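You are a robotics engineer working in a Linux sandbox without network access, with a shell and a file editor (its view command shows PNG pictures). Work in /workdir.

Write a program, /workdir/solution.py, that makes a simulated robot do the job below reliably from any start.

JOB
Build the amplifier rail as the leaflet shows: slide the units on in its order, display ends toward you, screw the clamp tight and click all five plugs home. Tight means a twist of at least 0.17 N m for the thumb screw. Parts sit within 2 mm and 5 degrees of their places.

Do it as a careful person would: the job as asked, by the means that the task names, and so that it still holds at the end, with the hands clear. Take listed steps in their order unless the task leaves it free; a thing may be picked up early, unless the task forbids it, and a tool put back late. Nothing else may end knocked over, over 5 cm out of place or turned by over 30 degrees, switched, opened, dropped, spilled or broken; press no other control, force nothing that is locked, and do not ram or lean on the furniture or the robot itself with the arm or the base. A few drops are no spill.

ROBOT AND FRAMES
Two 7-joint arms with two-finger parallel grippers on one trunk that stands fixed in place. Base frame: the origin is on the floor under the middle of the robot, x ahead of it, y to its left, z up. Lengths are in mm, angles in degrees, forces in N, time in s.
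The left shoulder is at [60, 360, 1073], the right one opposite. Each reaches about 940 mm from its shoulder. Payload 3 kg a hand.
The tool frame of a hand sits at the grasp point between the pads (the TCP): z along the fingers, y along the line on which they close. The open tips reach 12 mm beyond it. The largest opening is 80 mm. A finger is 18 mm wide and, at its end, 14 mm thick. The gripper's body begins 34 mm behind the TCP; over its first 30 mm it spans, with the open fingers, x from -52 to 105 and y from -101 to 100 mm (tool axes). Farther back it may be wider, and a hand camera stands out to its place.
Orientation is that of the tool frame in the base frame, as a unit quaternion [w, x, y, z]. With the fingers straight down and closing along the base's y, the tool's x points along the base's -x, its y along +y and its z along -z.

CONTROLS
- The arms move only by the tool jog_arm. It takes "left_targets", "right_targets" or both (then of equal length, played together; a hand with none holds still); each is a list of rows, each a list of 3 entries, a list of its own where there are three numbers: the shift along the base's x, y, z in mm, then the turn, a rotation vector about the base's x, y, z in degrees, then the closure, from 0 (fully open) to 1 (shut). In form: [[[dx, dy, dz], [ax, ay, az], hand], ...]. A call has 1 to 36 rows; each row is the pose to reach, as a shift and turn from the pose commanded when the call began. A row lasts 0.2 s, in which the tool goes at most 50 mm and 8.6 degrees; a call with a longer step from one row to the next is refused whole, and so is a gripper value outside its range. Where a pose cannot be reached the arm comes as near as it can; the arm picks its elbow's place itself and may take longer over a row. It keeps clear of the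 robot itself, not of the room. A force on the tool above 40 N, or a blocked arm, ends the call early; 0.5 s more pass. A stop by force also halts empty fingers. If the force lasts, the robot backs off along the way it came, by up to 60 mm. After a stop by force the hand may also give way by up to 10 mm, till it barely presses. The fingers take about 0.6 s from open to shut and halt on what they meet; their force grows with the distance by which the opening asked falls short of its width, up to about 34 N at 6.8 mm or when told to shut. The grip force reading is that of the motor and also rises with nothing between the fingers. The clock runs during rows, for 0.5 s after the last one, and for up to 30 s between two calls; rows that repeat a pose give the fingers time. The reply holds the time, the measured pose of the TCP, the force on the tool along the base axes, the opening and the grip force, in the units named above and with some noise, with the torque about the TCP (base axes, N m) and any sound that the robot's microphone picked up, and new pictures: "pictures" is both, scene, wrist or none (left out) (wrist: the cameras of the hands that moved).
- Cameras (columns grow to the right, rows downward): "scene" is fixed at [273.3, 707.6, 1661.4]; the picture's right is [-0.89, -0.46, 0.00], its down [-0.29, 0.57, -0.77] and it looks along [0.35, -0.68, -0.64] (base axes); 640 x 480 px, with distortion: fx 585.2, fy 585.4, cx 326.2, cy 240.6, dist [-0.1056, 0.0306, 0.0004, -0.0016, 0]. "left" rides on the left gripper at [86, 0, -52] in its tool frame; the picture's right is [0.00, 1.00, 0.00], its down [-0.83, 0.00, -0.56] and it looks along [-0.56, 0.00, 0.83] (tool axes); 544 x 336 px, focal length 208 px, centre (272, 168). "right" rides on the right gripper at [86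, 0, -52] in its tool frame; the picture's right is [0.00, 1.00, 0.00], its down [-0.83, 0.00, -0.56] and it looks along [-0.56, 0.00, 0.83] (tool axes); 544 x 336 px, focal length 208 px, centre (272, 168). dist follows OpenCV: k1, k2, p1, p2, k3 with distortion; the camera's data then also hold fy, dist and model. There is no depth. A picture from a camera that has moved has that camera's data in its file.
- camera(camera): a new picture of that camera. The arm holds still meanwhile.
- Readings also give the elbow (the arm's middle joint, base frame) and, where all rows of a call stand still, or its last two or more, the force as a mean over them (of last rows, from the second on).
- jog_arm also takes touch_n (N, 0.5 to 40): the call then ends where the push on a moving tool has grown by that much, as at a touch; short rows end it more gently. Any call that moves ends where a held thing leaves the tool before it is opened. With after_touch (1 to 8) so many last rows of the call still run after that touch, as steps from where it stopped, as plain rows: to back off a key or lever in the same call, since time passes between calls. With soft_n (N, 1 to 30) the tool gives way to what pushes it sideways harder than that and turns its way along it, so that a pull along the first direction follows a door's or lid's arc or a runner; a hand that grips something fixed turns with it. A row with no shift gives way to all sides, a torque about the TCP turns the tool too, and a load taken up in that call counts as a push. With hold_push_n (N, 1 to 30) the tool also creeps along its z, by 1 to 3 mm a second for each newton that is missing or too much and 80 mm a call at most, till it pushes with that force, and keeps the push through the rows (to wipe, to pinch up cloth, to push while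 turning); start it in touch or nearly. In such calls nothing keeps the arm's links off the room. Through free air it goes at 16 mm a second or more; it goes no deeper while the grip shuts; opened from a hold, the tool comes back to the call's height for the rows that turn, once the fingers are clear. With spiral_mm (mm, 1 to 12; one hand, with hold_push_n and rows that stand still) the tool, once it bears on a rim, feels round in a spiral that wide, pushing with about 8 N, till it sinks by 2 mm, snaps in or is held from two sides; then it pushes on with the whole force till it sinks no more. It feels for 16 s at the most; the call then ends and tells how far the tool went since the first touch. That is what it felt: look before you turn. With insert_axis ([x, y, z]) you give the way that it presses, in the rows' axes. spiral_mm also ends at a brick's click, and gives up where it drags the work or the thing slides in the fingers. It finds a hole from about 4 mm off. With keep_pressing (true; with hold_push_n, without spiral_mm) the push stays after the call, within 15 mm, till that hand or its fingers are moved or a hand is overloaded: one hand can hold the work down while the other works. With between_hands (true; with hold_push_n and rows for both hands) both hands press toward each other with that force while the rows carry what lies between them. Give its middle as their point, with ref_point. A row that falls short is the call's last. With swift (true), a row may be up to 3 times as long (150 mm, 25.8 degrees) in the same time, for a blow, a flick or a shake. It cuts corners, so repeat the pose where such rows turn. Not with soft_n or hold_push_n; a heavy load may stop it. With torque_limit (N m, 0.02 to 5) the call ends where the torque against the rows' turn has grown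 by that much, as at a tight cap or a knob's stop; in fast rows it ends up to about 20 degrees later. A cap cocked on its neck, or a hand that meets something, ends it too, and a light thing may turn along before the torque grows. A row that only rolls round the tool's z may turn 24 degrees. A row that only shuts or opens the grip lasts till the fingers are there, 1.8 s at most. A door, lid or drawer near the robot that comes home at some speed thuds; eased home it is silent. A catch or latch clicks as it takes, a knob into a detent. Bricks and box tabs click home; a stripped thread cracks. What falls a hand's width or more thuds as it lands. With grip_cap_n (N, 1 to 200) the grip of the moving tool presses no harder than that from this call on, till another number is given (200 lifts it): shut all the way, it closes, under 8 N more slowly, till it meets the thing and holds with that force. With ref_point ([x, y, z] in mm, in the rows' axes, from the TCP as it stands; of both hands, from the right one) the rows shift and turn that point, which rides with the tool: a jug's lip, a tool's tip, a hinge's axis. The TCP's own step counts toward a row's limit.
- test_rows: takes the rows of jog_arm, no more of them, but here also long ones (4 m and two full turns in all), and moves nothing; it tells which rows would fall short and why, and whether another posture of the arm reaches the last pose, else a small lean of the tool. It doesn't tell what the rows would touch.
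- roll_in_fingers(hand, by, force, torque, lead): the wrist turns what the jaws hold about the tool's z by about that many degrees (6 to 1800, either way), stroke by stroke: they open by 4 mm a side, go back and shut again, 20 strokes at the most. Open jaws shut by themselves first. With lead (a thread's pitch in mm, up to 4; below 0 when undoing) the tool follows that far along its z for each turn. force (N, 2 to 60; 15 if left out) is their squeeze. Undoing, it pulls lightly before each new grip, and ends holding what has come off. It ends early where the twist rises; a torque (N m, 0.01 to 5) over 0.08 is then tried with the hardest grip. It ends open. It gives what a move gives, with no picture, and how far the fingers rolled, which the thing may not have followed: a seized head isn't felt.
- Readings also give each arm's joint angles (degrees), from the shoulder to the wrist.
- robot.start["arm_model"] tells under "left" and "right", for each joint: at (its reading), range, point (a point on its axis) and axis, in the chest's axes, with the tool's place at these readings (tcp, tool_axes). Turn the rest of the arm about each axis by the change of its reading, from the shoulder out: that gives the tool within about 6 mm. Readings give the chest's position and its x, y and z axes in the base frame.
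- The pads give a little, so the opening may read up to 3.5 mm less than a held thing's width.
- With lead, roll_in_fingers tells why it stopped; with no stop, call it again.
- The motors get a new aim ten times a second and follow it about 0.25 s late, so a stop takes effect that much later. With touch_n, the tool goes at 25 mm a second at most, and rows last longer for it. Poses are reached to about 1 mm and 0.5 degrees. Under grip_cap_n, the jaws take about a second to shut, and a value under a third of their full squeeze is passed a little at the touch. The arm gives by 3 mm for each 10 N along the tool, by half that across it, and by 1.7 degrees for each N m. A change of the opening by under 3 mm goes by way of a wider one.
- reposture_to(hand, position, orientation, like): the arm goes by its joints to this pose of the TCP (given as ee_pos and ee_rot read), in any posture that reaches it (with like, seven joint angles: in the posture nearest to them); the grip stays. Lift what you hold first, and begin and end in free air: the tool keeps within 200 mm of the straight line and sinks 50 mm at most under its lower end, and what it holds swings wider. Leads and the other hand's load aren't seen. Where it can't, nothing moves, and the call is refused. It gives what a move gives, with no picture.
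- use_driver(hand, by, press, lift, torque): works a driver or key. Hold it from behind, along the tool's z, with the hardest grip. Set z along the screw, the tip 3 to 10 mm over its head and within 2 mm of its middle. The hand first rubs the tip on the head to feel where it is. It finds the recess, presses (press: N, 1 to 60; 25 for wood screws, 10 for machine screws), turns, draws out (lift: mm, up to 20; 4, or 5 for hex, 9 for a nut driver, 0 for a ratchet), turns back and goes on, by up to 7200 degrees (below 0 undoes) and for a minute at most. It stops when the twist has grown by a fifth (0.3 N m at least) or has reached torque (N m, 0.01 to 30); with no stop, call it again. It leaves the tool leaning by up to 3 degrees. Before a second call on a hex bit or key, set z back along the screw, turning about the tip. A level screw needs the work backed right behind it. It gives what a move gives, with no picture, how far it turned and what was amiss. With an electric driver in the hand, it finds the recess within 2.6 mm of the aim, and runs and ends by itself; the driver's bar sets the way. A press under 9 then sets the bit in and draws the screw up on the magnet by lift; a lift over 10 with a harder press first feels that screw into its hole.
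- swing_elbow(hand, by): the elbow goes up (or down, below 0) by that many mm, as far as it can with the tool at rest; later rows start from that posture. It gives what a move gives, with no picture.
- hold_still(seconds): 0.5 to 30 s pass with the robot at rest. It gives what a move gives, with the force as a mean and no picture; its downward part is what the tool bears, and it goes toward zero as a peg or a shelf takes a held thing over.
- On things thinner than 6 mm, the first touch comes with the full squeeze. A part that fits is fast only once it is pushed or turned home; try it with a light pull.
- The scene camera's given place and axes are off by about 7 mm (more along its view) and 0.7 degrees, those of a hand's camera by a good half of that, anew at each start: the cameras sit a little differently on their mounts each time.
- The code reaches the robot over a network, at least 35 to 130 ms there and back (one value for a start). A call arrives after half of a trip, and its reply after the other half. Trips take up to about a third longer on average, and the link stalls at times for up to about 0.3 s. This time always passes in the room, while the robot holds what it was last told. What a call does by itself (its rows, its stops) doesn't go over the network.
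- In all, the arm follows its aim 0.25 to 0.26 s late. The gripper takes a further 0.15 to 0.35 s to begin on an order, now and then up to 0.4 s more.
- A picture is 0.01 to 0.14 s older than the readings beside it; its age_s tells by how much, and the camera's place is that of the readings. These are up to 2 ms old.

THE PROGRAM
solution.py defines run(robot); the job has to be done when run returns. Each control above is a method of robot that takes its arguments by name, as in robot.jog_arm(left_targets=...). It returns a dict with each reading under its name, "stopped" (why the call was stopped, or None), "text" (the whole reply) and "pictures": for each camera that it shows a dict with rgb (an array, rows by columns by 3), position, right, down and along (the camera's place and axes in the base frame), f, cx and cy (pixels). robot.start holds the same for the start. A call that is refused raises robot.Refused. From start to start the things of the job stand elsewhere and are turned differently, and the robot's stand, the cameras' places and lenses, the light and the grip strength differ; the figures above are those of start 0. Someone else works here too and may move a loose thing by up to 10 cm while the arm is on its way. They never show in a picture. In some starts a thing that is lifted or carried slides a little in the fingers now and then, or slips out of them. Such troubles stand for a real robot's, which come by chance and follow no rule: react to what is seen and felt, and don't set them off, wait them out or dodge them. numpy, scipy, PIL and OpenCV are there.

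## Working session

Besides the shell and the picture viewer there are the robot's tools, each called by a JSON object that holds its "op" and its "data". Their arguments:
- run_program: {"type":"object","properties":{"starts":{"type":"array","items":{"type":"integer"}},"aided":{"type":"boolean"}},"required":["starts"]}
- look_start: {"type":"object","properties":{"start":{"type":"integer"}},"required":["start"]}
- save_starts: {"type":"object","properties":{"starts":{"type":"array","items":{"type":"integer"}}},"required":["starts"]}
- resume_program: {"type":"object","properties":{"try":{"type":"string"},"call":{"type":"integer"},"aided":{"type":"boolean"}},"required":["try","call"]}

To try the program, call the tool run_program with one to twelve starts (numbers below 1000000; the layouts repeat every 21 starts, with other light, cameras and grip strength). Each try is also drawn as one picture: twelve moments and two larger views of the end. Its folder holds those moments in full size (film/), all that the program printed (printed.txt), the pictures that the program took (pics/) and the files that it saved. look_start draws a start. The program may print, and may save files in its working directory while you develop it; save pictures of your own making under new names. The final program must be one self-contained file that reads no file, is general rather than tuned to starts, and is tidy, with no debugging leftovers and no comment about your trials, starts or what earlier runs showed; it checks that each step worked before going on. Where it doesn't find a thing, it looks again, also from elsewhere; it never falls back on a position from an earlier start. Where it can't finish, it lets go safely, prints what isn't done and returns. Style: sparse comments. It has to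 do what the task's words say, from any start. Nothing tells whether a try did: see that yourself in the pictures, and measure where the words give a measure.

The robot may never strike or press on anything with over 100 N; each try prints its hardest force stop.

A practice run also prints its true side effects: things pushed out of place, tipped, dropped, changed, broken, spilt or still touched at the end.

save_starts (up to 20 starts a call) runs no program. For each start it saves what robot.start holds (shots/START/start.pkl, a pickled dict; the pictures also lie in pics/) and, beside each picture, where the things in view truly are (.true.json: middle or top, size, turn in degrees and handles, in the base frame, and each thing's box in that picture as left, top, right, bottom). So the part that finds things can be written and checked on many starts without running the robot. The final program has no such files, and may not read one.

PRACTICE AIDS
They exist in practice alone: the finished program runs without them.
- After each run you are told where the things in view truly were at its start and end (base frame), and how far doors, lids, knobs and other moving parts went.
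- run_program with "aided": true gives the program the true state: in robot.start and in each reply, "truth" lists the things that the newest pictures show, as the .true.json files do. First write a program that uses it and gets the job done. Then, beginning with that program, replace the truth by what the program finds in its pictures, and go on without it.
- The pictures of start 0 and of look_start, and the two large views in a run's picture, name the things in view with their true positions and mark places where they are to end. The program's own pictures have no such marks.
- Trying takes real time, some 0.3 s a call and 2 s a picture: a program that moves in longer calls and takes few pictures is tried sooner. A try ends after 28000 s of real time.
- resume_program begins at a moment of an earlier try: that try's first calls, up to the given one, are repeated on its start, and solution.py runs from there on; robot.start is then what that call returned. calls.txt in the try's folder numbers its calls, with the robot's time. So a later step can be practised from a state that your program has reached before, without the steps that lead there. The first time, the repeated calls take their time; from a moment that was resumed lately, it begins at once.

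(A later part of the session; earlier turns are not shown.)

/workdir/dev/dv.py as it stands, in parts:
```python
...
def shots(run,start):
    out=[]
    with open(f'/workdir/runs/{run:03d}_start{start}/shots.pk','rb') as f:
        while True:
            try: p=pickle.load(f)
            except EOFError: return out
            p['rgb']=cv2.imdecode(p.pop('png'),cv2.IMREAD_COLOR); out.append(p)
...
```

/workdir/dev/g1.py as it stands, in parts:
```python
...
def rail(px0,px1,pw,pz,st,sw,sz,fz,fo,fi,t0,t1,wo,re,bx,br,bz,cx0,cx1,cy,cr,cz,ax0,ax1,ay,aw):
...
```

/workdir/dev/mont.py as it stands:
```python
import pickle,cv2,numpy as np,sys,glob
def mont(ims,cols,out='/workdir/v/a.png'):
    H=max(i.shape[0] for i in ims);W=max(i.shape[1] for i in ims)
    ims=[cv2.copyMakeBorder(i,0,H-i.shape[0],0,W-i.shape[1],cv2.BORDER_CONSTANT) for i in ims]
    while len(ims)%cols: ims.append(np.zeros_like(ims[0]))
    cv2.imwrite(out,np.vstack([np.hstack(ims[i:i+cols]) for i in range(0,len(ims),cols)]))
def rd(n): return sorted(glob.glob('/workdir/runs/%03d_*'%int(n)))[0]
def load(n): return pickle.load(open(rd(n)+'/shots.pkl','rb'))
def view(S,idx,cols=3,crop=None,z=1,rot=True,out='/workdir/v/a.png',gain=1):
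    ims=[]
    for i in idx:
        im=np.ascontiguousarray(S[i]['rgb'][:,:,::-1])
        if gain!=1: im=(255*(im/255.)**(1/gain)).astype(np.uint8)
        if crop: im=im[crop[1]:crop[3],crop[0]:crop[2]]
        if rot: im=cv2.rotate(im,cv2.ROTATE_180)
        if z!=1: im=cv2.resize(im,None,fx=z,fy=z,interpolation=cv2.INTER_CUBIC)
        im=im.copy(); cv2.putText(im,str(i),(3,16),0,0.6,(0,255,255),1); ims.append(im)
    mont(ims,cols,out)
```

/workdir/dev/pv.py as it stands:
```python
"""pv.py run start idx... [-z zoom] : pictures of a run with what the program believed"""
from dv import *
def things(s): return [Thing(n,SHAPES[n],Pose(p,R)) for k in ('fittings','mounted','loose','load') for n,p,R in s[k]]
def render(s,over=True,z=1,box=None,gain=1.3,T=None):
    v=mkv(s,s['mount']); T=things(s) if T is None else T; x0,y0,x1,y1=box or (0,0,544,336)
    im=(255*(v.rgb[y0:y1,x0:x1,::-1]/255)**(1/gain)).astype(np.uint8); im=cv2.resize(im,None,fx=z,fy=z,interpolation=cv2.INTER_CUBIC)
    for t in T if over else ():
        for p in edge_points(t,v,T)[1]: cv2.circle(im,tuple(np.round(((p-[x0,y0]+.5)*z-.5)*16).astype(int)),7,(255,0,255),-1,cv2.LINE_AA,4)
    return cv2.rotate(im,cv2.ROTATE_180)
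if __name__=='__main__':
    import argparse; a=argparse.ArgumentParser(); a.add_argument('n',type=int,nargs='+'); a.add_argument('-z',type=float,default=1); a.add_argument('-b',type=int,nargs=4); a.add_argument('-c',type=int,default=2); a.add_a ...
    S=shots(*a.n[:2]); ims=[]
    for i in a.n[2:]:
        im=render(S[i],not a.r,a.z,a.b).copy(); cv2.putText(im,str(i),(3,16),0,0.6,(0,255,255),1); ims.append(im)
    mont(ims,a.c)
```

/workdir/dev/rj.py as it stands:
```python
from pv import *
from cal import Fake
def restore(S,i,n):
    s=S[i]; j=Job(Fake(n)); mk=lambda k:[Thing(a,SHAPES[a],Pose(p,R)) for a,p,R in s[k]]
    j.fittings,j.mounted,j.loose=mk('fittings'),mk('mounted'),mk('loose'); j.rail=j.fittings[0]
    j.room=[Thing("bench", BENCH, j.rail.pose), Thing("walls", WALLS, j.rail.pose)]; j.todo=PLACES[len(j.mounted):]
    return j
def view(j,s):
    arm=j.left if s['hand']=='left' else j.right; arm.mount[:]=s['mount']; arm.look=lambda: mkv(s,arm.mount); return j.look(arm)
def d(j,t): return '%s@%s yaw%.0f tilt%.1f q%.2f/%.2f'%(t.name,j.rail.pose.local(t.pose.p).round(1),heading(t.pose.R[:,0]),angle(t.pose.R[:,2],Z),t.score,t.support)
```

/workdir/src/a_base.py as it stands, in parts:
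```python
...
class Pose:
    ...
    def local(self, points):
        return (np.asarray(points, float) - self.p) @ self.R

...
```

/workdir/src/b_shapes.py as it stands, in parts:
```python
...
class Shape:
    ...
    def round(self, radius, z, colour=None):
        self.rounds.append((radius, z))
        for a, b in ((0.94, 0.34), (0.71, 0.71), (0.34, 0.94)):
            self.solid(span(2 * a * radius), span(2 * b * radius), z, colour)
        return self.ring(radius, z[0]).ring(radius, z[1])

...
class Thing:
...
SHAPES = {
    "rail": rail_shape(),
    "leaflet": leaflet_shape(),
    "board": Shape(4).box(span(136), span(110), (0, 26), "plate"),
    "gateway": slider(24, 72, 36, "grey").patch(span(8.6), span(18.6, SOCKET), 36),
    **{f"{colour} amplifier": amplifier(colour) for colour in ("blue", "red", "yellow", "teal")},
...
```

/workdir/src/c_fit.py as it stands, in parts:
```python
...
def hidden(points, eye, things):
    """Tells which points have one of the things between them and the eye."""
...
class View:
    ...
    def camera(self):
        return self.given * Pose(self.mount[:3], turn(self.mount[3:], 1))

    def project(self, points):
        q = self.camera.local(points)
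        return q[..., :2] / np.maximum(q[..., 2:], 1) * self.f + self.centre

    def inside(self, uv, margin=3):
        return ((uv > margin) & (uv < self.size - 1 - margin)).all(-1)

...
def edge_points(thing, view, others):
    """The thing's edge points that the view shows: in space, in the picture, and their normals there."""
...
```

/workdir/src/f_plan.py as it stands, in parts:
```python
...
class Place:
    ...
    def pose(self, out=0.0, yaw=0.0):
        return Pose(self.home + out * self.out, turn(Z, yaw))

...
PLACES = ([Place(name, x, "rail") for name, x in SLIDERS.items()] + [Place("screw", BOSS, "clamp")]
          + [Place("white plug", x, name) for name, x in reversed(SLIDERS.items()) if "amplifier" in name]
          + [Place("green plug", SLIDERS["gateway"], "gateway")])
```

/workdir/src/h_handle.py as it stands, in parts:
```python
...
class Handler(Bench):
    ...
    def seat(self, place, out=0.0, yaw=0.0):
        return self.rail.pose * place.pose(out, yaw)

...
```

```bash
cd /workdir; cat src/g_bench.py src/h_handle.py
```

```text
# ---------------------------------------------------------------- the bench

# Where each hand looks from, in the rail's frame: x, y and yaw.
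TOUR = {
    "right": [(120, 10, 240), (340, -40, 230), (300, -140, 70), (420, -70, 100), (440, 70, 90), (300, 50, 30), (60, -120, 60)],
    "left": [(-30, -130, 70), (-120, -20, -10), (-200, -60, -80), (-230, 40, 70), (-200, -130, 100), (-70, -90, 140)],
}


class Bench:
    """What is known about the things on the bench, and the moves that find out more."""

    def __init__(self, robot):
        self.robot, self.left, self.right = robot, Arm(robot, "left"), Arm(robot, "right")
        self.rail, self.room, self.fittings, self.mounted, self.loose = None, [], [], [], []
        self.chance = np.random.default_rng(0)

    @property
    def things(self):
        return self.fittings + self.mounted + self.loose

    def around(self, *but):
        return [thing for thing in self.things + self.room if thing not in but]

    def missing(self):
        known = self.mounted + self.loose + [arm.load for arm in (self.left, self.right) if arm.load]
        return list((Counter(PARTS) - Counter(thing.name for thing in known)).elements())

    # moving

    def swing_for(self, arm, way):
        """How far the elbow has to be swung in for the arm to pass along the way; None if nothing helps."""
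        tall = [thing for thing in self.around() if thing.name in ("leaflet", "walls")]
        steps = arm.steps(way[1:], 40, 10, way[0])
        for pose in steps:
            load = [(arm.load.at(pose * arm.hold.pose.inv()), 0)] if arm.load else []
            if arm.stretch(pose) > 716 or in_the_way(arm.pieces(pose, arm.opening) + load, tall, -3):
                return None
        first, limits = arm.joints, np.array(arm.model["range"]) + [3, -3]
        for pose in arm.steps(way[:1]):
            first = arm.follow(first, pose)
        for swing in (0, 35, 70, 105, -35, -70):
            joints = arm.swivel(first, swing)
            for pose in steps:
                before, joints = joints, arm.follow(joints, pose)
                beyond = np.maximum(limits[:, 0] - joints, joints - limits[:, 1]).max()
                if beyond > 0 or np.abs(joints - before).max() > 35 or in_the_way(arm.links(joints), tall + self.room[:1], 0):
                    break
            else:
                return swing
        return None

    def route(self, arm, goal, onward=()):
        """A way up over everything, across and down that keeps off the leaflet and the walls, and its swing."""
        tops = [thing.pose(thing.shape.corners)[:, 2].max() for thing in self.things if thing.name != "leaflet"]
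        hull = np.vstack([HULL, arm.hold.pose.local(arm.load.shape.corners)]) if arm.load else HULL
        hang = max(-(hull @ pose.R[2]).min() for pose in arm.steps([goal], 1000, 15) + [arm.aim])
        height = max(tops + [TABLE + (85 if self.missing() else 45)]) + 12 + hang
        up, over = (Pose([*pose.p[:2], max(height, pose.p[2])], pose.R) for pose in (arm.aim, goal))
        ways = [[up, over, goal]]
        for lo, hi in (((-150, -150, 130), (400, 20, 300)), ((0, -150, 130), (300, -60, 300))) if self.rail else ():
            inner = [Pose(self.rail.pose(np.clip(self.rail.pose.local(end.p), lo, hi)), end.R) for end in (up, over)]
            ways.append([up, *inner, over, goal])
        for way in ways:
            swing = self.swing_for(arm, way + list(onward))
            if swing is not None:
                return way, swing
        return None

    def travel(self, arm, goal, short=0.0, onward=(), opening=None):
        """Goes to the goal, or stays that much above it."""
        other = self.left if arm is self.right else self.right
        if goal is not arm.home and other.aim.apart(other.home)[0] > 40:
            self.travel(other, other.home)
        way, swing = self.route(arm, goal, onward) or ([], 0)
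        if not way:
            raise Trouble("no free way for the arm")
        if swing or opening:
            arm.go(way[0].moved(20 * Z * bool(swing)))
            arm.closure = 1 - opening / 80 if opening else arm.closure
        for _ in range(abs(swing) // 35):
            arm.tuck(35 * np.sign(swing))
        over = way[-2].moved(max(0, goal.p[2] + short - way[-2].p[2]) * Z)
        arm.go(*way[bool(swing):-2], over, goal.moved(short * Z), mm=30 if arm.load else 45, rest=1)

    # looking

    def look(self, arm):
        view = arm.look()
        bare = grid(np.arange(-310, 590, 8), np.arange(-210, 200, 8), [0.2])
        bare = self.rail.pose(bare) if self.rail else grid(np.arange(560, 850, 8), np.arange(-500, 200, 8), [TABLE])
        bare = bare[view.shows(bare)]
        bare = bare[view.shows(bare, self.things)]
        if len(bare) < 20:
            raise Trouble("the bench is not in view")
        paint(view, view.project(bare))
        if self.rail:
            ground = self.rail.pose.local(view.ground())
            view.on_bench = ((ground > BENCH.lo + 6) & (ground < BENCH.hi - 6))[..., :2].all(2)
        return view

    def look_from(self, arm, pose, jitter=0.0):
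        pose = Pose(pose.p + self.chance.uniform(-jitter, jitter, 3), turn(Z, self.chance.uniform(-jitter, jitter)) @ pose.R)
        while arm.stretch(pose) > 700:
            pose = pose.moved(10 * unit((arm.shoulder - pose.p) * [1, 1, 0]))
        if not self.route(arm, pose):
            return []
        self.travel(arm, pose, opening=80)
        return [self.look(arm)]

    def tour(self, arm, jitter=0.0):
        poses = [self.rail.pose * Pose([x, y, 160], pointing(yaw)) for x, y, yaw in TOUR[arm.side]]
        return [view for pose in poses for view in self.look_from(arm, pose, jitter)]

    def views_of(self, target, count=3, height=150):
        """Pictures of a spot from different sides."""
        arm = self.right if self.rail.pose.local(target)[0] > -110 else self.left
        options, yaws, views = [], [], []
        for yaw in np.arange(0, 360, 30) + self.chance.uniform(0, 30):
            for back in range(0, 300, 25):
                inward = unit((arm.shoulder - target) * [1, 1, 0] + 400 * arm.sign * -Y)
                pose = Pose(np.r_[target[:2], TABLE + height] + back * inward, pointing(yaw))
                x, y, z = (pose * arm.lens).local(target)
                if abs(x) < 0.9 * z and -0.55 * z < y < 0.4 * z and fits(arm, pose, 80, self.around(), 10):
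                    options.append((back, arm.stance(pose)[1], pose))
                    break

        def drawback(option):
            back, yaw, _ = option
            return back + sum(max(0, 80 - abs(yaw - used)) * 3 for used in yaws) + 0.2 * abs(yaw - arm.stance(arm.aim)[1])

        while options and len(views) < count:
            _, yaw, pose = options.pop(np.argmin([drawback(option) for option in options]))
            views += self.look_from(arm, pose)
            yaws.append(yaw)
        return views

    # finding

    def find_rail(self, jitter):
        self.rail, self.right.mount[:] = None, 0
        self.travel(self.left, self.left.home)
        poses = [Pose([x, y, TABLE + 165], pointing(yaw)) for x, y, yaw in ((600, -220, 0), (690, -70, -70), (690, -180, 80))]
        views = [view for pose in poses for view in self.look_from(self.right, pose, jitter)]
        for spot in spots_for("rail", views, ((560, 950), (-500, 200)), [])[:5]:
            rail = search_at("rail", spot, views, [])
            if rail and calibrate(rail, views) > CLEAR:
                self.rail, self.fittings = rail, [rail]
                self.room = [Thing("bench", BENCH, rail.pose), Thing("walls", WALLS, rail.pose)]
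                return views
            self.right.mount[:] = 0
        raise Trouble("the rail was not found")

    def survey(self, jitter):
        views, more = self.find_rail(jitter) + self.tour(self.right, jitter), self.tour(self.left, jitter)
        with_rail = [view for view in more if view.inside(view.project(self.rail.middle))]
        if len(with_rail) < 2 or calibrate(self.rail.at(self.rail.pose), with_rail) < PLAUSIBLE:
            raise Trouble("the left camera does not show the rail")
        views += more
        self.fittings.append(find_leaflet(self.rail, views))
        board = find("board", views, self.area(), self.fittings)
        if not board or self.fittings[-1].support < 0.25:
            raise Trouble("the leaflet or the plug board was not found")
        self.fittings.append(board)
        self.take_stock(views, self.area())

    def area(self, middle=None, radius=150):
        corners = self.rail.pose(BENCH.corners)
        lo, hi = corners.min(0) + 10, corners.max(0) - 10
        if middle is not None:
            lo, hi = np.maximum(lo, middle - radius), np.minimum(hi, middle + radius)
        return np.c_[lo, hi][:2]

    def take_stock(self, views, area):
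        """Forgets the loose parts that the pictures do not bear out, and looks for the missing ones."""
        for part in self.loose[:]:
            near = best_views(part.middle, views, [thing for thing in self.things if thing is not part])
            if len(near) > 1 and (np.abs(part.middle[:2] - area.mean(1)) < np.ptp(area, axis=1) / 2).all():
                again = part.at(part.pose)
                fit([again], near, [thing for thing in self.things if thing is not part], (3, 2, 1.5))
                if rate(again, near) < 0.9:
                    self.loose.remove(part)
        for name in self.missing():
            part = find(name, views, area, self.things)
            if part:
                self.loose.append(part)

    def look_for(self, name, last_seen=None):
        """Looks around the spot where a part was last seen, then all over the bench."""
        if last_seen is not None:
            self.take_stock(self.views_of(last_seen), self.area(last_seen))
        for jitter in (10, 25):
            if name in self.missing():
                self.take_stock(self.tour(self.right, jitter) + self.tour(self.left, jitter), self.area())


# ---------------------------------------------------------------- handling loose parts

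class Handler(Bench):
    """Plans how to take parts, and moves them to where they can be taken for mounting."""

    def __init__(self, robot):
        super().__init__(robot)
        self.todo = list(PLACES)

    @property
    def lane(self):
        return Thing("lane", LANE, self.rail.pose)

    def seat(self, place, out=0.0, yaw=0.0):
        return self.rail.pose * place.pose(out, yaw)

    def assembly(self, places):
        return [Thing(place.name, SHAPES[place.name], self.seat(place)) for place in places]

    # planning

    @functools.cache
    def ways_in(self, place):
        """The grips and yaws that leave the right hand room all along the way into the place."""
        arm, things = self.right, self.fittings + self.room + self.assembly(PLACES[:PLACES.index(place)])
        for margin in (2.5, 1):
            ways = []
            for grip in mounting_grips(place.name):
                yaws = [yaw for yaw in place.yaws if all(
                    grip.fits(arm, self.seat(place, out, yaw), things, margin) for out in (place.released, place.length))]
                if yaws:
                    ways.append((grip, min(yaws, key=lambda yaw: abs(arm.stance(self.seat(place, 0, yaw) * grip.pose)[2]))))
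            if ways:
                return ways
        return []

    def mounting(self, part, things, margin):
        """The grips and yaws with which the part can go from where it lies into its place."""
        place = next(place for place in self.todo if place.name == part.name)
        return ((grip, yaw) for grip, yaw in self.ways_in(place) if grip.fits(self.right, part.pose, things, margin)
                and self.route(self.right, grip.tool(part.pose))
                and self.route(self.right, grip.tool(self.seat(place, place.length, yaw))))

    def holds(self, part, ways, rest, pedestal, things, margin):
        """The arms and grips that can take the part and set it down in that rest."""
        tried = set()
        for grip in ways:
            R = rest @ grip.pose.R
            height = drop(part.shape, rest) + rest[2] @ (grip.pose.p - part.shape.middle)
            if R[2, 2] > -0.55 or abs(R[2, 1]) > 0.35 or height < headroom(R, pedestal - margin) - 0.01:
                continue
            for arm in (self.right, self.left):
                kind = (arm, grip.twist, *np.round(R.ravel(), 1))
                if kind not in tried and grip.fits(arm, part.pose, things + [part] * bool(grip.twist), margin):
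                    tried.add(kind)
                    if self.route(arm, grip.tool(part.pose)):
                        yield arm, grip

    def spots(self, part, pedestal):
        """Where a part can be set down: on the plug board, or at the roomiest spots of the bench."""
        if pedestal:
            return self.fittings[-1].pose([[x, 0, pedestal] for x in (0, -30, 30)])
        points, out = self.rail.pose(grid(np.arange(-240, 451, 15), np.arange(-150, 150, 15), [0])), []
        things = [thing for thing in self.around(part) + [self.lane] if thing.name != "bench"]
        room = np.min([thing.shape.depth(thing.pose.local(points + 12 * Z)) for thing in things], 0)
        far = np.maximum(np.linalg.norm((points - self.right.shoulder)[:, :2], axis=1) - 720, 0)
        for i in np.argsort(0.04 * np.linalg.norm(points - part.middle, axis=1) + 0.3 * far - np.minimum(room, 80)):
            if len(out) < 16 and all(np.linalg.norm(points[i] - spot) > 50 for spot in out):
                out.append(points[i])
        return out

    def landings(self, arm, part, grip, rest, spots, margin):
        """The part as it would lie where the hand can set it down in that rest."""
        things, grip = self.around(part), Grip(grip.pose, grip.width)
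        for spot in spots:
            beside = [thing for thing in things + [self.lane] if thing.shape.depth(thing.pose.local([spot]))[0] > 0.5]
            turns = [turn(Z, yaw) @ rest for yaw in range(0, 360, 20)]
            poses = [Pose(spot + drop(part.shape, R) * Z - R @ part.shape.middle, R) for R in turns]
            for pose in sorted(poses, key=lambda pose: abs(arm.stance(pose * grip.pose)[2])):
                moved = Thing(part.name, part.shape, pose)
                if grip.fits(arm, pose, things, margin) and not in_the_way([(moved, 12)], beside, 0):
                    yield moved

    def plan_shift(self, part, margin, ways):
        """An arm, a grip and a new pose from which the part is ready for mounting, or nearer to being so."""
        things, now = self.around(part), askew(part.name, part.pose.R)
        ranked = sorted(rests(part.name), key=lambda rest: askew(part.name, rest))
        spots = {pedestal: self.spots(part, pedestal) for pedestal in ((0,) if part.name == "screw" else (0, BOARD_TOP))}
        later = things + [self.lane]

        def ready(moved):
            return any(self.mounting(moved, later, MARGINS[0]))

        def turnable(moved):
            better, ways = [rest for rest in ranked if askew(part.name, rest) < now - 30], grips(moved)
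            return not better or any(any(self.holds(moved, ways, rest, max(spots), things, MARGINS[0])) for rest in better)

        for low, high, good in ((-1, 1, ready), (-1, now - 30, bool), (now - 30, now + 30, turnable)):
            for rest, pedestal in itertools.product(ranked, spots):
                if not low < askew(part.name, rest) < high or pedestal and askew(part.name, rest) > now - 30:
                    continue
                for arm, grip in itertools.islice(self.holds(part, ways, rest, pedestal, things, margin), 8):
                    for moved in itertools.islice(self.landings(arm, part, grip, rest, spots[pedestal], margin), 60):
                        if good(moved) and self.route(arm, moved.pose * grip.pose):
                            return arm, grip, moved.pose
        return None

    # taking and setting down

    def grasp(self, arm, part, grip, margin):
        self.travel(arm, grip.tool(part.pose), 45, opening=grip.opening(margin))
        view, others = self.look(arm), [thing for thing in self.things if thing is not part]
        seen = Thing(part.name, part.shape, part.pose, FLAT if part.slack is FLAT else slack([2, 2, 0.6], 2))
        fit([seen], [view], others, (4, 3, 2, 2, 1.5, 1.5))
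        if rate(seen, [view]) > 0.6 and seen.pose.apart(part.pose)[0] < 5:
            part.pose = seen.pose
        elif not part.trusted:
            raise Trouble(f"the {part.name} is not where it was", part)
        part.trusted, tool = False, grip.tool(part.pose)
        arm.go(tool.moved(28 * Z), mm=10, rest=1)
        arm.settle(tool.moved(24 * Z))
        if arm.move(arm.true(tool), mm=3, rest=1, touch_n=4) and arm.pose.apart(tool)[0] > 2:
            arm.move(arm.aim.moved(30 * Z), mm=5)
            raise Trouble(f"the fingers met something by the {part.name}", part)
        arm.grip(0)
        arm.load, arm.hold = part, Grip(grip.pose * Pose(tool.local(arm.pose.p) * [1, 0, 1]), grip.width)
        self.loose.remove(part)
        if not arm.holding():
            raise Trouble(f"the {part.name} is not between the fingers")

    def pick(self, arm, part, grip, margin):
        self.grasp(arm, part, grip, margin)
        arm.go(arm.aim.moved(15 * Z), mm=4, touch_n=10)

    def check_hold(self, arm):
        """Finds how the part sits in the fingers now."""
        view, part = arm.look(), arm.load
        part.pose, part.slack = arm.load_pose(), slack([3, 0.15, 3], [2, 5, 1], arm.pose.R)
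        fit([part], [view], self.things, (6, 4, 3, 2, 2, 1.5))
        if not arm.holding() or part.support < 0.25:
            raise Trouble(f"the {part.name} does not sit right in the fingers")
        arm.hold.pose = part.pose.inv() * arm.pose
        return view

    def let_go(self, arm):
        part, part.pose = arm.load, arm.load_pose()
        arm.grip(arm.hold.opening(MARGINS[1]))
        arm.load = None
        arm.move(arm.aim.moved(45 * Z), mm=8)
        return part

    def put_down(self, arm, pose):
        self.travel(arm, pose * arm.hold.pose, 14)
        self.check_hold(arm)
        if not arm.hold.fits(arm, pose, self.around(), -1.5):
            raise Trouble(f"the {arm.load.name} has turned in the fingers")
        self.lower(arm, pose)

    def lower(self, arm, pose):
        arm.settle((pose * arm.hold.pose).moved(6 * Z))
        arm.move(arm.aim.moved(-12 * Z), mm=1, touch_n=2)
        part = self.let_go(arm)
        self.loose.append(Thing(part.name, part.shape, Pose([*part.pose.p[:2], pose.p[2]], pose.R)))

    def put_away(self, arm):
        """Sets the held part down at a free spot, as upright as the grip allows."""
        part, grip = arm.load, arm.hold
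        for rest in sorted(rests(part.name), key=lambda rest: askew(part.name, rest)):
            if (rest @ grip.pose.R)[2, 2] < -0.5:
                for raised in (0, 4, 10):
                    spots = [spot + raised * Z for spot in self.spots(part, 0)]
                    for moved in self.landings(arm, part, grip, rest, spots, MARGINS[-1]):
                        if self.route(arm, moved.pose * grip.pose):
                            self.travel(arm, moved.pose * grip.pose, 14)
                            return self.lower(arm, moved.pose.moved(-raised * Z))
        raise Trouble(f"there is no room to put the {part.name} down")

    def shift(self, part, margins=MARGINS, ways=grips):
        for margin in margins:
            plan = self.plan_shift(part, margin, ways(part))
            if plan:
                arm, grip, pose = plan
                self.pick(arm, part, grip, margin)
                self.put_down(arm, pose)
                return True
        return False

    def clear_lane(self):
        """Moves away the parts that would be in the way of the assembly or hemmed in by it."""
        due, built = self.todo[0], self.assembly(self.todo)
        for _ in range(2):
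            for part in sorted(self.loose, key=lambda part: gap(part, self.lane, 70)):
                room, things = gap(part, self.lane, 70), self.around(part)
                if part.name == due.name and part is self.candidates(due)[0]:
                    continue
                small = due.name in SLIDERS and part.name not in SLIDERS
                if room < 3 or small and room < 70 and not any(self.mounting(part, things + built, MARGINS[0])):
                    self.shift(part, MARGINS if room < 3 else MARGINS[:2])

    def candidates(self, place):
        return sorted((part for part in self.loose if part.name == place.name), key=lambda part: gap(part, self.lane, 500))

    def fetch(self, place):
        """Gets a part for the place into the right hand, and tells with which yaw it is to go in."""
        for _ in range(7):
            if not self.candidates(place):
                self.look_for(place.name)
            if not self.candidates(place):
                raise Trouble(f"no {place.name} was found")
            self.clear_lane()
            part = self.candidates(place)[0]
            for margin in MARGINS:
                for grip, yaw in self.mounting(part, self.around(part), margin):
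                    self.pick(self.right, part, grip, margin)
                    return yaw
                if self.shift(part, [margin]):
                    break
            else:
                near = sorted((other for other in self.loose if other is not part), key=lambda other: gap(other, part, 100))
                if not (self.shift(part, MARGINS[1:], twisted_grips) or any(self.shift(other) for other in near if gap(other, part, 100) < 100)):
                    raise Trouble(f"the {part.name} cannot be gripped where it lies", part)
        raise Trouble(f"the {place.name} could not be made ready")
```

```bash
cd /workdir; cat src/i_job.py
```

```text
# ---------------------------------------------------------------- the job

class Job(Handler):
    def __init__(self, robot):
        super().__init__(robot)
        self.started = None

    def offset(self, place, pose):
        return self.rail.pose.local(pose.p) - place.home

    def align(self, views):
        """Fits the rail anew, with all that is on it, as the hand sees it from here."""
        before, held = self.rail.pose, [self.right.load] if self.right.load else []
        rail = Thing("rail", self.rail.shape, before, slack([1, 1, 0.01], [0.01, 0.01, 0.15]))
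        fit([rail], views, self.things[1:] + held, (3, 2, 1.5, 1.5))
        if rail.support > 0.2:
            for thing in [self.rail] + self.mounted:
                thing.pose = rail.pose * before.inv() * thing.pose

    def seen_in(self, place, views):
        """The place's part, fitted where the pictures show it best along its way in."""
        shape = SHAPES[place.name]
        poses = [self.seat(place, out) for out in np.arange(0, place.length + 0.5)]
        scores = looks(shape).score(np.array([p.R for p in poses]), np.array([p(shape.middle) for p in poses]), views, 1)
        part = Thing(place.name, shape, poses[scores.argmax()], slack(0.5 + 3 * place.out, 1.5, self.rail.pose.R))
        fit([part], views, self.fittings + self.mounted, (3, 2, 1.5, 1.5))
        rate(part, views)
        return part

    def confirm(self, place, out=0.0, tolerance=1.5):
        """Looks whether the part that was just let go is where it should be."""
        views = [self.look(self.right)]
        self.align(views)
        part = self.seen_in(place, views)
        if part.quality < 0.6 or np.linalg.norm(self.offset(place, part.pose) - out * place.out) > tolerance:
            raise Trouble(f"the {place} is not in its place", part)
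        return part

    def take(self, place):
        """Gets the part into the right hand, over its place or where it already is on its way in."""
        arm, part, self.started = self.right, self.started, None
        if part:
            grip = next(grip for grip, yaw in self.ways_in(place) if yaw == 0)
            self.grasp(arm, part, grip, MARGINS[-1])
            return 0, False
        yaw = self.fetch(place)
        mouth = self.seat(place, place.length, yaw)
        self.travel(arm, mouth * arm.hold.pose, 14, onward=[self.seat(place, place.released, yaw) * arm.hold.pose])
        self.align([self.check_hold(arm)])
        return yaw, True

    # units and clamp

    def set_on(self, place, yaw):
        arm = self.right
        for aside in (0, 0, 0.8, -0.8):
            mouth = self.seat(place, place.length, yaw).moved(aside * self.rail.pose.R[:, 1])
            arm.settle(mouth.moved(9 * Z) * arm.hold.pose)
            arm.move(arm.aim.moved(-13 * Z), mm=1, touch_n=2)
            if self.offset(place, arm.load_pose())[2] < 2.5:
                return arm.go(arm.aim.moved(0.4 * Z))
            arm.go(arm.aim.moved(8 * Z), mm=3)
            self.align([self.check_hold(arm)])
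        raise Trouble(f"the {place.name} does not go onto the rail")

    def slide(self, place, yaw):
        arm = self.right
        for _ in range(3):
            left, along = self.offset(place, arm.load_pose())[0], self.rail.pose.R[:, 0]
            if left < 7 or not arm.move(arm.aim.moved((6 - left) * along), mm=4, touch_n=10):
                arm.move(arm.aim.moved(-11 * along), mm=0.5, touch_n=8)
            self.align([self.check_hold(arm)])
            left = self.offset(place, arm.load_pose())[0]
            if left < 1.4:
                return
            arm.move(arm.true(self.seat(place, min(left + 4, place.length), yaw).moved(0.3 * Z) * arm.hold.pose), mm=1, touch_n=10)
        arm.move(arm.aim.moved((place.length - left - 4) * along), mm=4, touch_n=12)
        raise Trouble(f"the {place.name} sticks on the rail")

    def slide_on(self, place):
        yaw, in_the_air = self.take(place)
        if in_the_air:
            self.set_on(place, yaw)
        self.slide(place, yaw)
        self.let_go(self.right)
        return self.confirm(place)

    # screw and plugs

    def over_hole(self, place, yaw):
        """Holds the part just over its hole, as both are seen in one picture."""
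        arm, base = self.right, next(thing for thing in self.mounted if thing.name == place.base)
        arm.settle(self.seat(place, place.length + 5, yaw) * arm.hold.pose)
        view = self.check_hold(arm)
        self.align([view])
        seen = Thing(base.name, base.shape, base.pose, slack([0.7, 0.7, 0.1], [0.1, 0.1, 0.4]))
        fit([seen], [view], [thing for thing in self.things if thing is not base] + [arm.load], (2, 1.5, 1.5))
        hole = seen.pose([0, 0, 0]) + place.home[1] * self.rail.pose.R[:, 1]
        mouth = self.seat(place, place.length + 2, yaw)
        arm.settle(Pose([*hole[:2], mouth.p[2]], mouth.R) * arm.hold.pose)

    def feel_in(self, force):
        arm = self.right
        arm.move(arm.aim, rest=2, hold_push_n=force, spiral_mm=3.5, insert_axis=[0, 0, -1])

    def plug_in(self, place):
        arm, (yaw, in_the_air) = self.right, self.take(place)
        for attempt in range(3):
            if in_the_air or attempt:
                self.over_hole(place, yaw)
            if attempt:
                self.feel_in(20)
            else:
                arm.move(arm.aim.moved(-(self.offset(place, arm.load_pose())[2] + 6) * Z), mm=0.7, touch_n=20)
            if "snap" in arm.text or "click" in arm.text or self.offset(place, arm.load_pose())[2] < 2 and self.resists():
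                arm.go(arm.pose)
                self.let_go(arm)
                return self.confirm(place)
            arm.go(arm.pose.moved(8 * Z), mm=2, touch_n=8)
        raise Trouble(f"the {place} does not click home")

    def resists(self):
        """Tells whether the held part stays put under a light pull."""
        arm, start = self.right, self.right.pose
        arm.move(start.moved(1.5 * Z), mm=0.5, rest=3)
        fast = arm.force[2] < -2.5
        arm.move(start)
        return fast

    def stand_screw(self, place):
        arm, (yaw, _) = self.right, self.take(place)
        for attempt in range(3):
            self.over_hole(place, yaw)
            if attempt:
                self.feel_in(6)
            else:
                arm.move(arm.aim.moved(-21 * Z), mm=1, touch_n=3)
            if self.offset(place, arm.load_pose())[2] < place.length - 8:
                return self.let_go(arm)
            arm.go(arm.aim.moved(8 * Z), mm=2, touch_n=8)
        raise Trouble("the screw does not go into the clamp")

    def screw_tight(self, place):
        arm = self.right
        if self.started:
            self.loose.remove(self.started)
        else:
            self.stand_screw(place)
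        self.started, screw = None, Thing("screw", SHAPES["screw"], self.seat(place, place.released))
        self.loose.append(screw)
        middle = arm.stance(Pose(screw.pose.p, pointing(0)))
        yaw = middle[1] - middle[2]

        def head(yaw):
            return Pose([*self.seat(place).p[:2], screw.pose.p[2] + 55], pointing(yaw))

        self.travel(arm, head(yaw), 35, onward=[head(yaw + 80), head(yaw - 80)], opening=40)
        self.loose.remove(screw)
        screw = self.confirm(place, place.released, 8)
        arm.settle(head(yaw).moved(18 * Z))
        slips = 0
        for _ in range(9):
            left = self.offset(place, screw.pose)[2]
            arm.go(arm.true(head(arm.stance(arm.aim)[1])), mm=3, touch_n=5)
            torque = 0.28 if slips < 2 else 0.22
            reply = self.robot.roll_in_fingers(hand=arm.side, by=float(np.clip(360 * left + 150, 150, 1100)), force=60,
                                               torque=torque, lead=1.0 if left > 0.5 else 0.01)
            arm.aim = arm.take(reply) and arm.pose
            arm.closure = 1 - arm.opening / 80
            screw = self.confirm(place, place.released, 8)
            seated = self.offset(place, screw.pose)[2] < 1.5
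            if "rose to the torque" in arm.text and seated:
                arm.go(arm.aim.moved(45 * Z), mm=10)
                return screw
            slips += seated and left < 0.7
        raise Trouble("the screw does not get tight", screw)

    # the whole

    def recover(self, trouble):
        """Empties the hands and finds out where the part in question is now."""
        lost, place = [trouble.part] if trouble.part else [], self.todo[0]
        for arm in (self.left, self.right):
            start = arm.aim = arm.pose
            if arm.holding():
                if not arm.move(start.moved(25 * Z), mm=2, touch_n=6) and arm.holding():
                    self.put_away(arm)
                    continue
                arm.move(start, mm=2, touch_n=6)
            if arm.load:
                lost.append(self.let_go(arm))
        for part in lost:
            self.loose = [other for other in self.loose if other is not part]
            views = self.views_of(part.middle)
            self.take_stock(views, self.area(part.middle))
            if part.name == place.name and gap(part, self.lane, 40) < 40:
                inside = self.seen_in(place, views)
                rivals = [other for other in self.loose if other.name == part.name and gap(other, inside) < 0]
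                if (rivals or part.name in self.missing()) and inside.quality > max([0.75] + [other.quality - 0.15 for other in rivals]):
                    self.loose = [other for other in self.loose if other not in rivals] + [inside]
                    self.started = inside
            if part.name in self.missing():
                self.look_for(part.name)
            for other in self.loose:
                other.trusted |= other.name == part.name and np.linalg.norm(other.middle - part.middle) < 3

    def insist(self, step, tries):
        trouble = None
        for attempt in range(tries):
            try:
                if trouble and self.fittings[2:]:
                    self.recover(trouble)
                return step(attempt)
            except Trouble as error:
                print("Trying again:", error)
                trouble = error
        raise trouble

    def build(self):
        self.insist(lambda attempt: self.survey(15 * attempt), 3)
        while self.todo:
            place = self.todo[0]
            step = self.slide_on if place.name in SLIDERS else self.screw_tight if place.name == "screw" else self.plug_in
            self.mounted.append(self.insist(lambda _: step(place), 10))
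            self.todo.pop(0)

    def leave(self):
        for arm in (self.left, self.right):
            with contextlib.suppress(Trouble):
                if arm.holding():
                    self.recover(Trouble(""))
            with contextlib.suppress(Trouble):
                if arm.load:
                    self.let_go(arm)
                self.travel(arm, arm.home)


def run(robot):
    job = Job(robot)
    try:
        job.build()
    except (Trouble, robot.Refused) as trouble:
        print("Gave up:", trouble)
    job.leave()
    print("Not done: " + ", ".join(map(str, job.todo)) if job.todo else "The rail is built.")
```

```bash
cd /workdir; cat dev/dv.py; cat build.sh; cat > dev/t8.py <<'E'
from rj import *
S=shots(25,10); p=PLACES[7]
for i in (73,84,85,86,87):
    s=S[i]; j=restore(S,i,10); v=view(j,s)
    print(i,s['name'],'tcp',j.rail.pose.local(s['tcp']).round(1),'open',s['opening'],'mount',s['mount'].round(2),'cam',j.rail.pose.local(v.camera.p).round(1))
    T=j.fittings+j.mounted+j.loose
    t=Thing('screw',SHAPES['screw'],j.seat(p,6.4)); pts=t.pose(t.shape.points)
    print([(o.name,int(hidden(pts,v.camera.p,[o]).sum())) for o in T+[t]+v.fingers if hidden(pts,v.camera.p,[o]).sum()],len(pts))
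E
python dev/t8.py; python dev/pv.py 25 10 84 85 86 87 -c 2
```

```text
import glob,pickle,sys,json
sys.path.insert(0,'/workdir')
from mont import mont,load,rd
import truthlib
for f in sorted(glob.glob('/workdir/src/[a-z]_*.py')): exec(compile(open(f).read(),f,'exec'))
RAIL,BOARD=SHAPES['rail'],SHAPES['board']
def mkview(s,mount):
    tool=Pose(s['tcp'],s['R']); w=s['hands'][s['hand']][2] if 'hands' in s else 80
    return View(s,mount,tool,w)
def draw(view,things,others=(),z=4,pad=14,gain=1.3,box=None):
    U=[edge_points(t,view,list(others)+list(things)) for t in things]
    uv=np.vstack([u[1] for u in U])
    if not len(uv): return np.zeros((10,10,3),np.uint8)
    lo=np.maximum(uv.min(0)-pad,0).astype(int); hi=np.minimum(uv.max(0)+pad,view.size).astype(int)
    if box is not None: lo,hi=np.array(box[:2]),np.array(box[2:])
    im=(255*(view.rgb[lo[1]:hi[1],lo[0]:hi[0],::-1]/255)**(1/gain)).astype(np.uint8)
    im=cv2.resize(im,None,fx=z,fy=z,interpolation=cv2.INTER_CUBIC)
    for p in uv: cv2.circle(im,tuple(np.round(((p-lo+.5)*z-.5)*16).astype(int)),10,(255,0,255),-1,cv2.LINE_AA,4)
    return cv2.rotate(im,cv2.ROTATE_180)
def shapefit(make,par,items,fixed=(),reaches=(3,2,1.5,1.5,1,1),others=()):
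    """items: list of (thing,views); alternate pose fit and parameter fit"""
    keys=[k for k in par if k not in fixed]
    for reach in reaches:
        sh=make(**par)
        for t,vs in items: t.shape=sh; fit([t],vs,others,reaches=(reach,))
        alt=[make(**{**par,k:par[k]+1e-4}) for k in keys]
        Js,Os,Ws=[],[],[]
        for n,(t,vs) in enumerate(items):
            for v in vs:
                P,uv,nr=edge_points(t,v,others)
                if len(P)<5: continue
                e=t.pose.local(v.camera.p); base=sh.outline(e)[0]; L=t.pose.local(P)
                idx=np.linalg.norm(L[:,None]-base[None],axis=2).argmin(1)
                o,w=find_edges(v,uv,nr,reach); J=np.zeros((len(P),len(keys)+6*len(items)))
                for j,a in enumerate(alt):
                    b=a.outline(e)[0]
                    if len(b)==len(base): J[:,j]=((v.project(t.pose(b[idx]))-uv)*nr).sum(1)/1e-4
                for j in range(6):
                    d=np.zeros(6); d[j]=1e-3
                    J[:,len(keys)+6*n+j]=((v.project(Pose(t.pose.p+d[:3],turn(d[3:],1)@t.pose.R)(L))-uv)*nr).sum(1)/1e-3
                Js.append(J);Os.append(o);Ws.append(w)
        J,o,w0=np.vstack(Js),np.concatenate(Os),np.concatenate(Ws)
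        Pr=np.eye(J.shape[1])*.3
        for n,(t,vs) in enumerate(items): a=len(keys)+6*n; Pr[a:a+6,a:a+6]=t.slack
        s=np.zeros(J.shape[1])
        for _ in range(5):
            w=w0/(1+((o-J@s)/(.4*reach))**2)**2; H=J.T@(J*w[:,None])+Pr; s=np.linalg.solve(H,J.T@(w*o))
        for j,k in enumerate(keys): par[k]+=s[j]
    sd=np.sqrt(np.diag(np.linalg.inv(H)))*.4
    print(' '.join('%s=%.2f(%.2f)'%(k,par[k],sd[j]) for j,k in enumerate(keys)),'| med res %.2f'%np.median(np.abs(o[w0>.5])))
    return par
def shots(run,start):
    out=[]
    with open(f'/workdir/runs/{run:03d}_start{start}/shots.pk','rb') as f:
        while True:
            try: p=pickle.load(f)
            except EOFError: return out
            p['rgb']=cv2.imdecode(p.pop('png'),cv2.IMREAD_COLOR); out.append(p)
def mkv(s,mount): return View(s,mount,Pose(s['tcp'],s['R']),s['opening'])
np.set_printoptions(suppress=True,linewidth=170)
#!/bin/bash
# build.sh [extra files...] -> solution.py
cd /workdir; cat src/[a-z]_*.py "$@" > solution.py; python -m py_compile solution.py && wc -l solution.py
73 check_hold tcp [96.4 -1.3 32.4] open 49.6 mount [ 1.66 -1.21  6.7   0.39 -0.1  -0.11] cam [19.7  1.1 89. ]
[('rail', 9), ('yellow amplifier', 4), ('teal amplifier', 9), ('end unit', 37), ('screw', 57)] 132
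84 check_hold tcp [98.9 -1.6 90. ] open 22.7 mount [ 1.66 -1.21  6.7   0.39 -0.1  -0.11] cam [180.6 -50.4  81.7]
[('rail', 9), ('clamp', 9), ('screw', 71), ('finger', 3)] 132
85 screw_tight tcp [ 94.    0.5 105.5] open 40.5 mount [ 1.66 -1.21  6.7   0.39 -0.1  -0.11] cam [166.2 -42.7 149.3]
[('rail', 9), ('clamp', 9), ('screw', 73)] 132
86 screw_tight tcp [93.5 -0.4 69.8] open 35.7 mount [ 1.66 -1.21  6.7   0.39 -0.1  -0.11] cam [ 15.   30.8 110.2]
[('rail', 9), ('teal amplifier', 9), ('end unit', 37), ('clamp', 9), ('screw', 51)] 132
87 views_of tcp [ 93.4  -0.3 110.1] open 80.3 mount [ 1.66 -1.21  6.7   0.39 -0.1  -0.11] cam [ 10.3   4.9 144.1]
[('rail', 9), ('teal amplifier', 4), ('end unit', 72), ('clamp', 37), ('screw', 36)] 132
```

View /workdir/v/a.png

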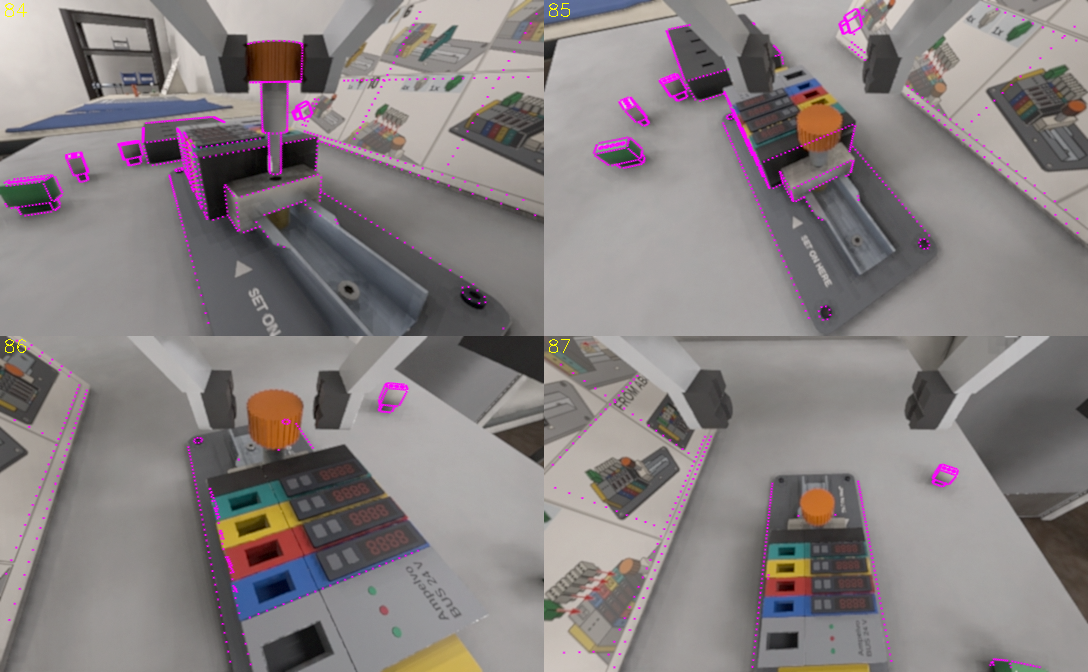

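```bash
cd /workdir; cat > dev/t8.py <<'E'
from rj import *
S=shots(25,10); p=PLACES[7]
for i in (84,87):
    s=S[i]; j=restore(S,i,10); v=view(j,s)
    T=j.fittings+j.mounted+j.loose
    for t in T:
        pts=t.pose(t.shape.points)
        print(d(j,t),[(o.name,int(hidden(pts,v.camera.p,[o]).sum())) for o in T+v.fingers if hidden(pts,v.camera.p,[o]).sum()],len(pts),len(edge_points(t,v,T)[0]))
E
python dev/t8.py
```

```text
rail@[0. 0. 0.] yaw-90 tilt0.0 q0.00/0.00 [('rail', 114), ('gateway', 128), ('blue amplifier', 127), ('red amplifier', 125), ('yellow amplifier', 135), ('teal amplifier', 146), ('end unit', 147), ('clamp', 73)] 382 92
leaflet@[110.3 150.5  -0. ] yaw-92 tilt30.0 q0.00/0.00 [('teal amplifier', 1), ('end unit', 5), ('white plug', 2), ('finger', 31), ('finger', 11)] 307 136
board@[-139.1  -10.3   -0. ] yaw90 tilt0.0 q0.00/0.00 [('rail', 97), ('board', 108), ('gateway', 114), ('blue amplifier', 101), ('red amplifier', 93), ('yellow amplifier', 50), ('teal amplifier', 41), ('end unit', 26)] 272 93
gateway@[12.   0.2 14.3] yaw-90 tilt0.3 q0.00/0.00 [('rail', 10), ('gateway', 95), ('blue amplifier', 106), ('red amplifier', 79), ('yellow amplifier', 75), ('teal amplifier', 71), ('end unit', 66)] 196 40
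blue amplifier@[31.   0.  14.6] yaw-90 tilt0.4 q0.00/0.00 [('rail', 10), ('blue amplifier', 97), ('red amplifier', 134), ('yellow amplifier', 76), ('teal amplifier', 72), ('end unit', 68)] 206 21
red amplifier@[41.6 -0.4 14.5] yaw-91 tilt0.1 q0.00/0.00 [('rail', 11), ('blue amplifier', 61), ('red amplifier', 97), ('yellow amplifier', 117), ('teal amplifier', 75), ('end unit', 70), ('clamp', 10)] 206 35
yellow amplifier@[53.8  0.2 14.5] yaw-91 tilt0.3 q0.00/0.00 [('rail', 10), ('yellow amplifier', 97), ('teal amplifier', 128), ('end unit', 75), ('clamp', 34)] 206 23
teal amplifier@[65.8 -0.4 14.5] yaw-91 tilt0.2 q0.00/0.00 [('rail', 11), ('yellow amplifier', 6), ('teal amplifier', 97), ('end unit', 103), ('clamp', 50)] 206 48
end unit@[77.8  0.  14.5] yaw-91 tilt0.4 q0.00/0.00 [('rail', 10), ('end unit', 69), ('clamp', 53)] 162 68
clamp@[93.  -0.2 15. ] yaw-90 tilt0.7 q0.00/0.00 [('rail', 11), ('end unit', 9), ('clamp', 63)] 132 64
green plug@[ -12.2 -133.9    0. ] yaw-103 tilt0.0 q0.00/0.00 [('green plug', 70)] 212 131
white plug@[ -65.3 -120.4    0. ] yaw-167 tilt0.0 q0.00/0.00 [('white plug', 53)] 164 111
white plug@[-88.  -79.1  -0. ] yaw101 tilt0.0 q0.00/0.00 [('white plug', 54)] 164 110
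white plug@[-70.4 127.9  36.2] yaw79 tilt63.7 q0.00/0.00 [('white plug', 67)] 164 97
white plug@[ 165.8 -149.     0. ] yaw60 tilt0.0 q0.00/0.00 [('white plug', 57)] 164 0
rail@[0. 0. 0.] yaw-90 tilt0.0 q0.00/0.00 [('rail', 186), ('gateway', 61), ('blue amplifier', 20), ('red amplifier', 24), ('yellow amplifier', 28), ('teal amplifier', 37), ('end unit', 50), ('clamp', 45)] 382 92
leaflet@[109.1 159.    0. ] yaw-92 tilt30.0 q0.00/0.00 [('white plug', 4), ('finger', 29), ('finger', 38)] 307 113
board@[-139.3  -11.1   -0. ] yaw90 tilt0.0 q0.00/0.00 [('board', 108)] 272 0
gateway@[11.9  0.2  7.9] yaw-90 tilt0.5 q0.00/0.00 [('rail', 24), ('gateway', 196)] 196 0
blue amplifier@[30.7 -0.   8.1] yaw-90 tilt0.5 q0.00/0.00 [('rail', 10), ('gateway', 88), ('blue amplifier', 133), ('red amplifier', 60)] 206 0
red amplifier@[41.3 -0.5  8. ] yaw-91 tilt0.2 q0.00/0.00 [('rail', 8), ('blue amplifier', 106), ('red amplifier', 129)] 206 0
yellow amplifier@[53.4  0.1  8. ] yaw-91 tilt0.4 q0.00/0.00 [('rail', 10), ('red amplifier', 120), ('yellow amplifier', 127), ('teal amplifier', 4)] 206 2
teal amplifier@[65.3 -0.5  8. ] yaw-91 tilt0.2 q0.00/0.00 [('rail', 8), ('red amplifier', 17), ('yellow amplifier', 150), ('teal amplifier', 130)] 206 0
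end unit@[77.2 -0.1  8. ] yaw-91 tilt0.5 q0.00/0.00 [('rail', 10), ('yellow amplifier', 42), ('teal amplifier', 134), ('end unit', 93), ('clamp', 15)] 162 0
clamp@[92.4 -0.3  8.3] yaw-90 tilt1.0 q0.00/0.00 [('rail', 31), ('teal amplifier', 58), ('end unit', 132), ('clamp', 55)] 132 0
green plug@[ -12.7 -141.8    0. ] yaw-103 tilt0.0 q0.00/0.00 [('green plug', 85)] 212 25
white plug@[ -65.5 -127.6   -0. ] yaw-167 tilt0.0 q0.00/0.00 [('white plug', 60)] 164 0
white plug@[-88.2 -83.9  -0. ] yaw101 tilt0.0 q0.00/0.00 [('board', 22), ('white plug', 61)] 164 0
white plug@[-70.9 135.1  26.9] yaw79 tilt63.7 q0.00/0.00 [('white plug', 67)] 164 0
white plug@[ 164.8 -157.8    0. ] yaw60 tilt0.0 q0.00/0.00 [('white plug', 57)] 164 107
```

```bash
cd /workdir; cat > dev/t8.py <<'E'
from rj import *
S=shots(25,10); ims=[]
for i,s in enumerate(S):
    T=[t for t in things(s) if t.name=='end unit']
    if not T or s['name'] not in ('grasp','check_hold','slide_on','survey'): continue
    v=mkv(s,s['mount']); t=T[0]; dist=np.linalg.norm(v.camera.p-t.middle); uv=v.project(t.middle)
    if dist<175 and v.inside(uv,40) and i<75:
        x,y=int(uv[0]),int(uv[1]); b=(max(x-90,0),max(y-55,0),min(x+90,544),min(y+55,336))
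        im=render(s,False,2,b,2.2).copy(); cv2.putText(im,'%d %s %d'%(i,s['name'],dist),(3,16),0,0.5,(0,255,255),1); ims.append(im)
print(len(ims)); mont(ims[:9],3)
E
python dev/t8.py
```

```text
28
```

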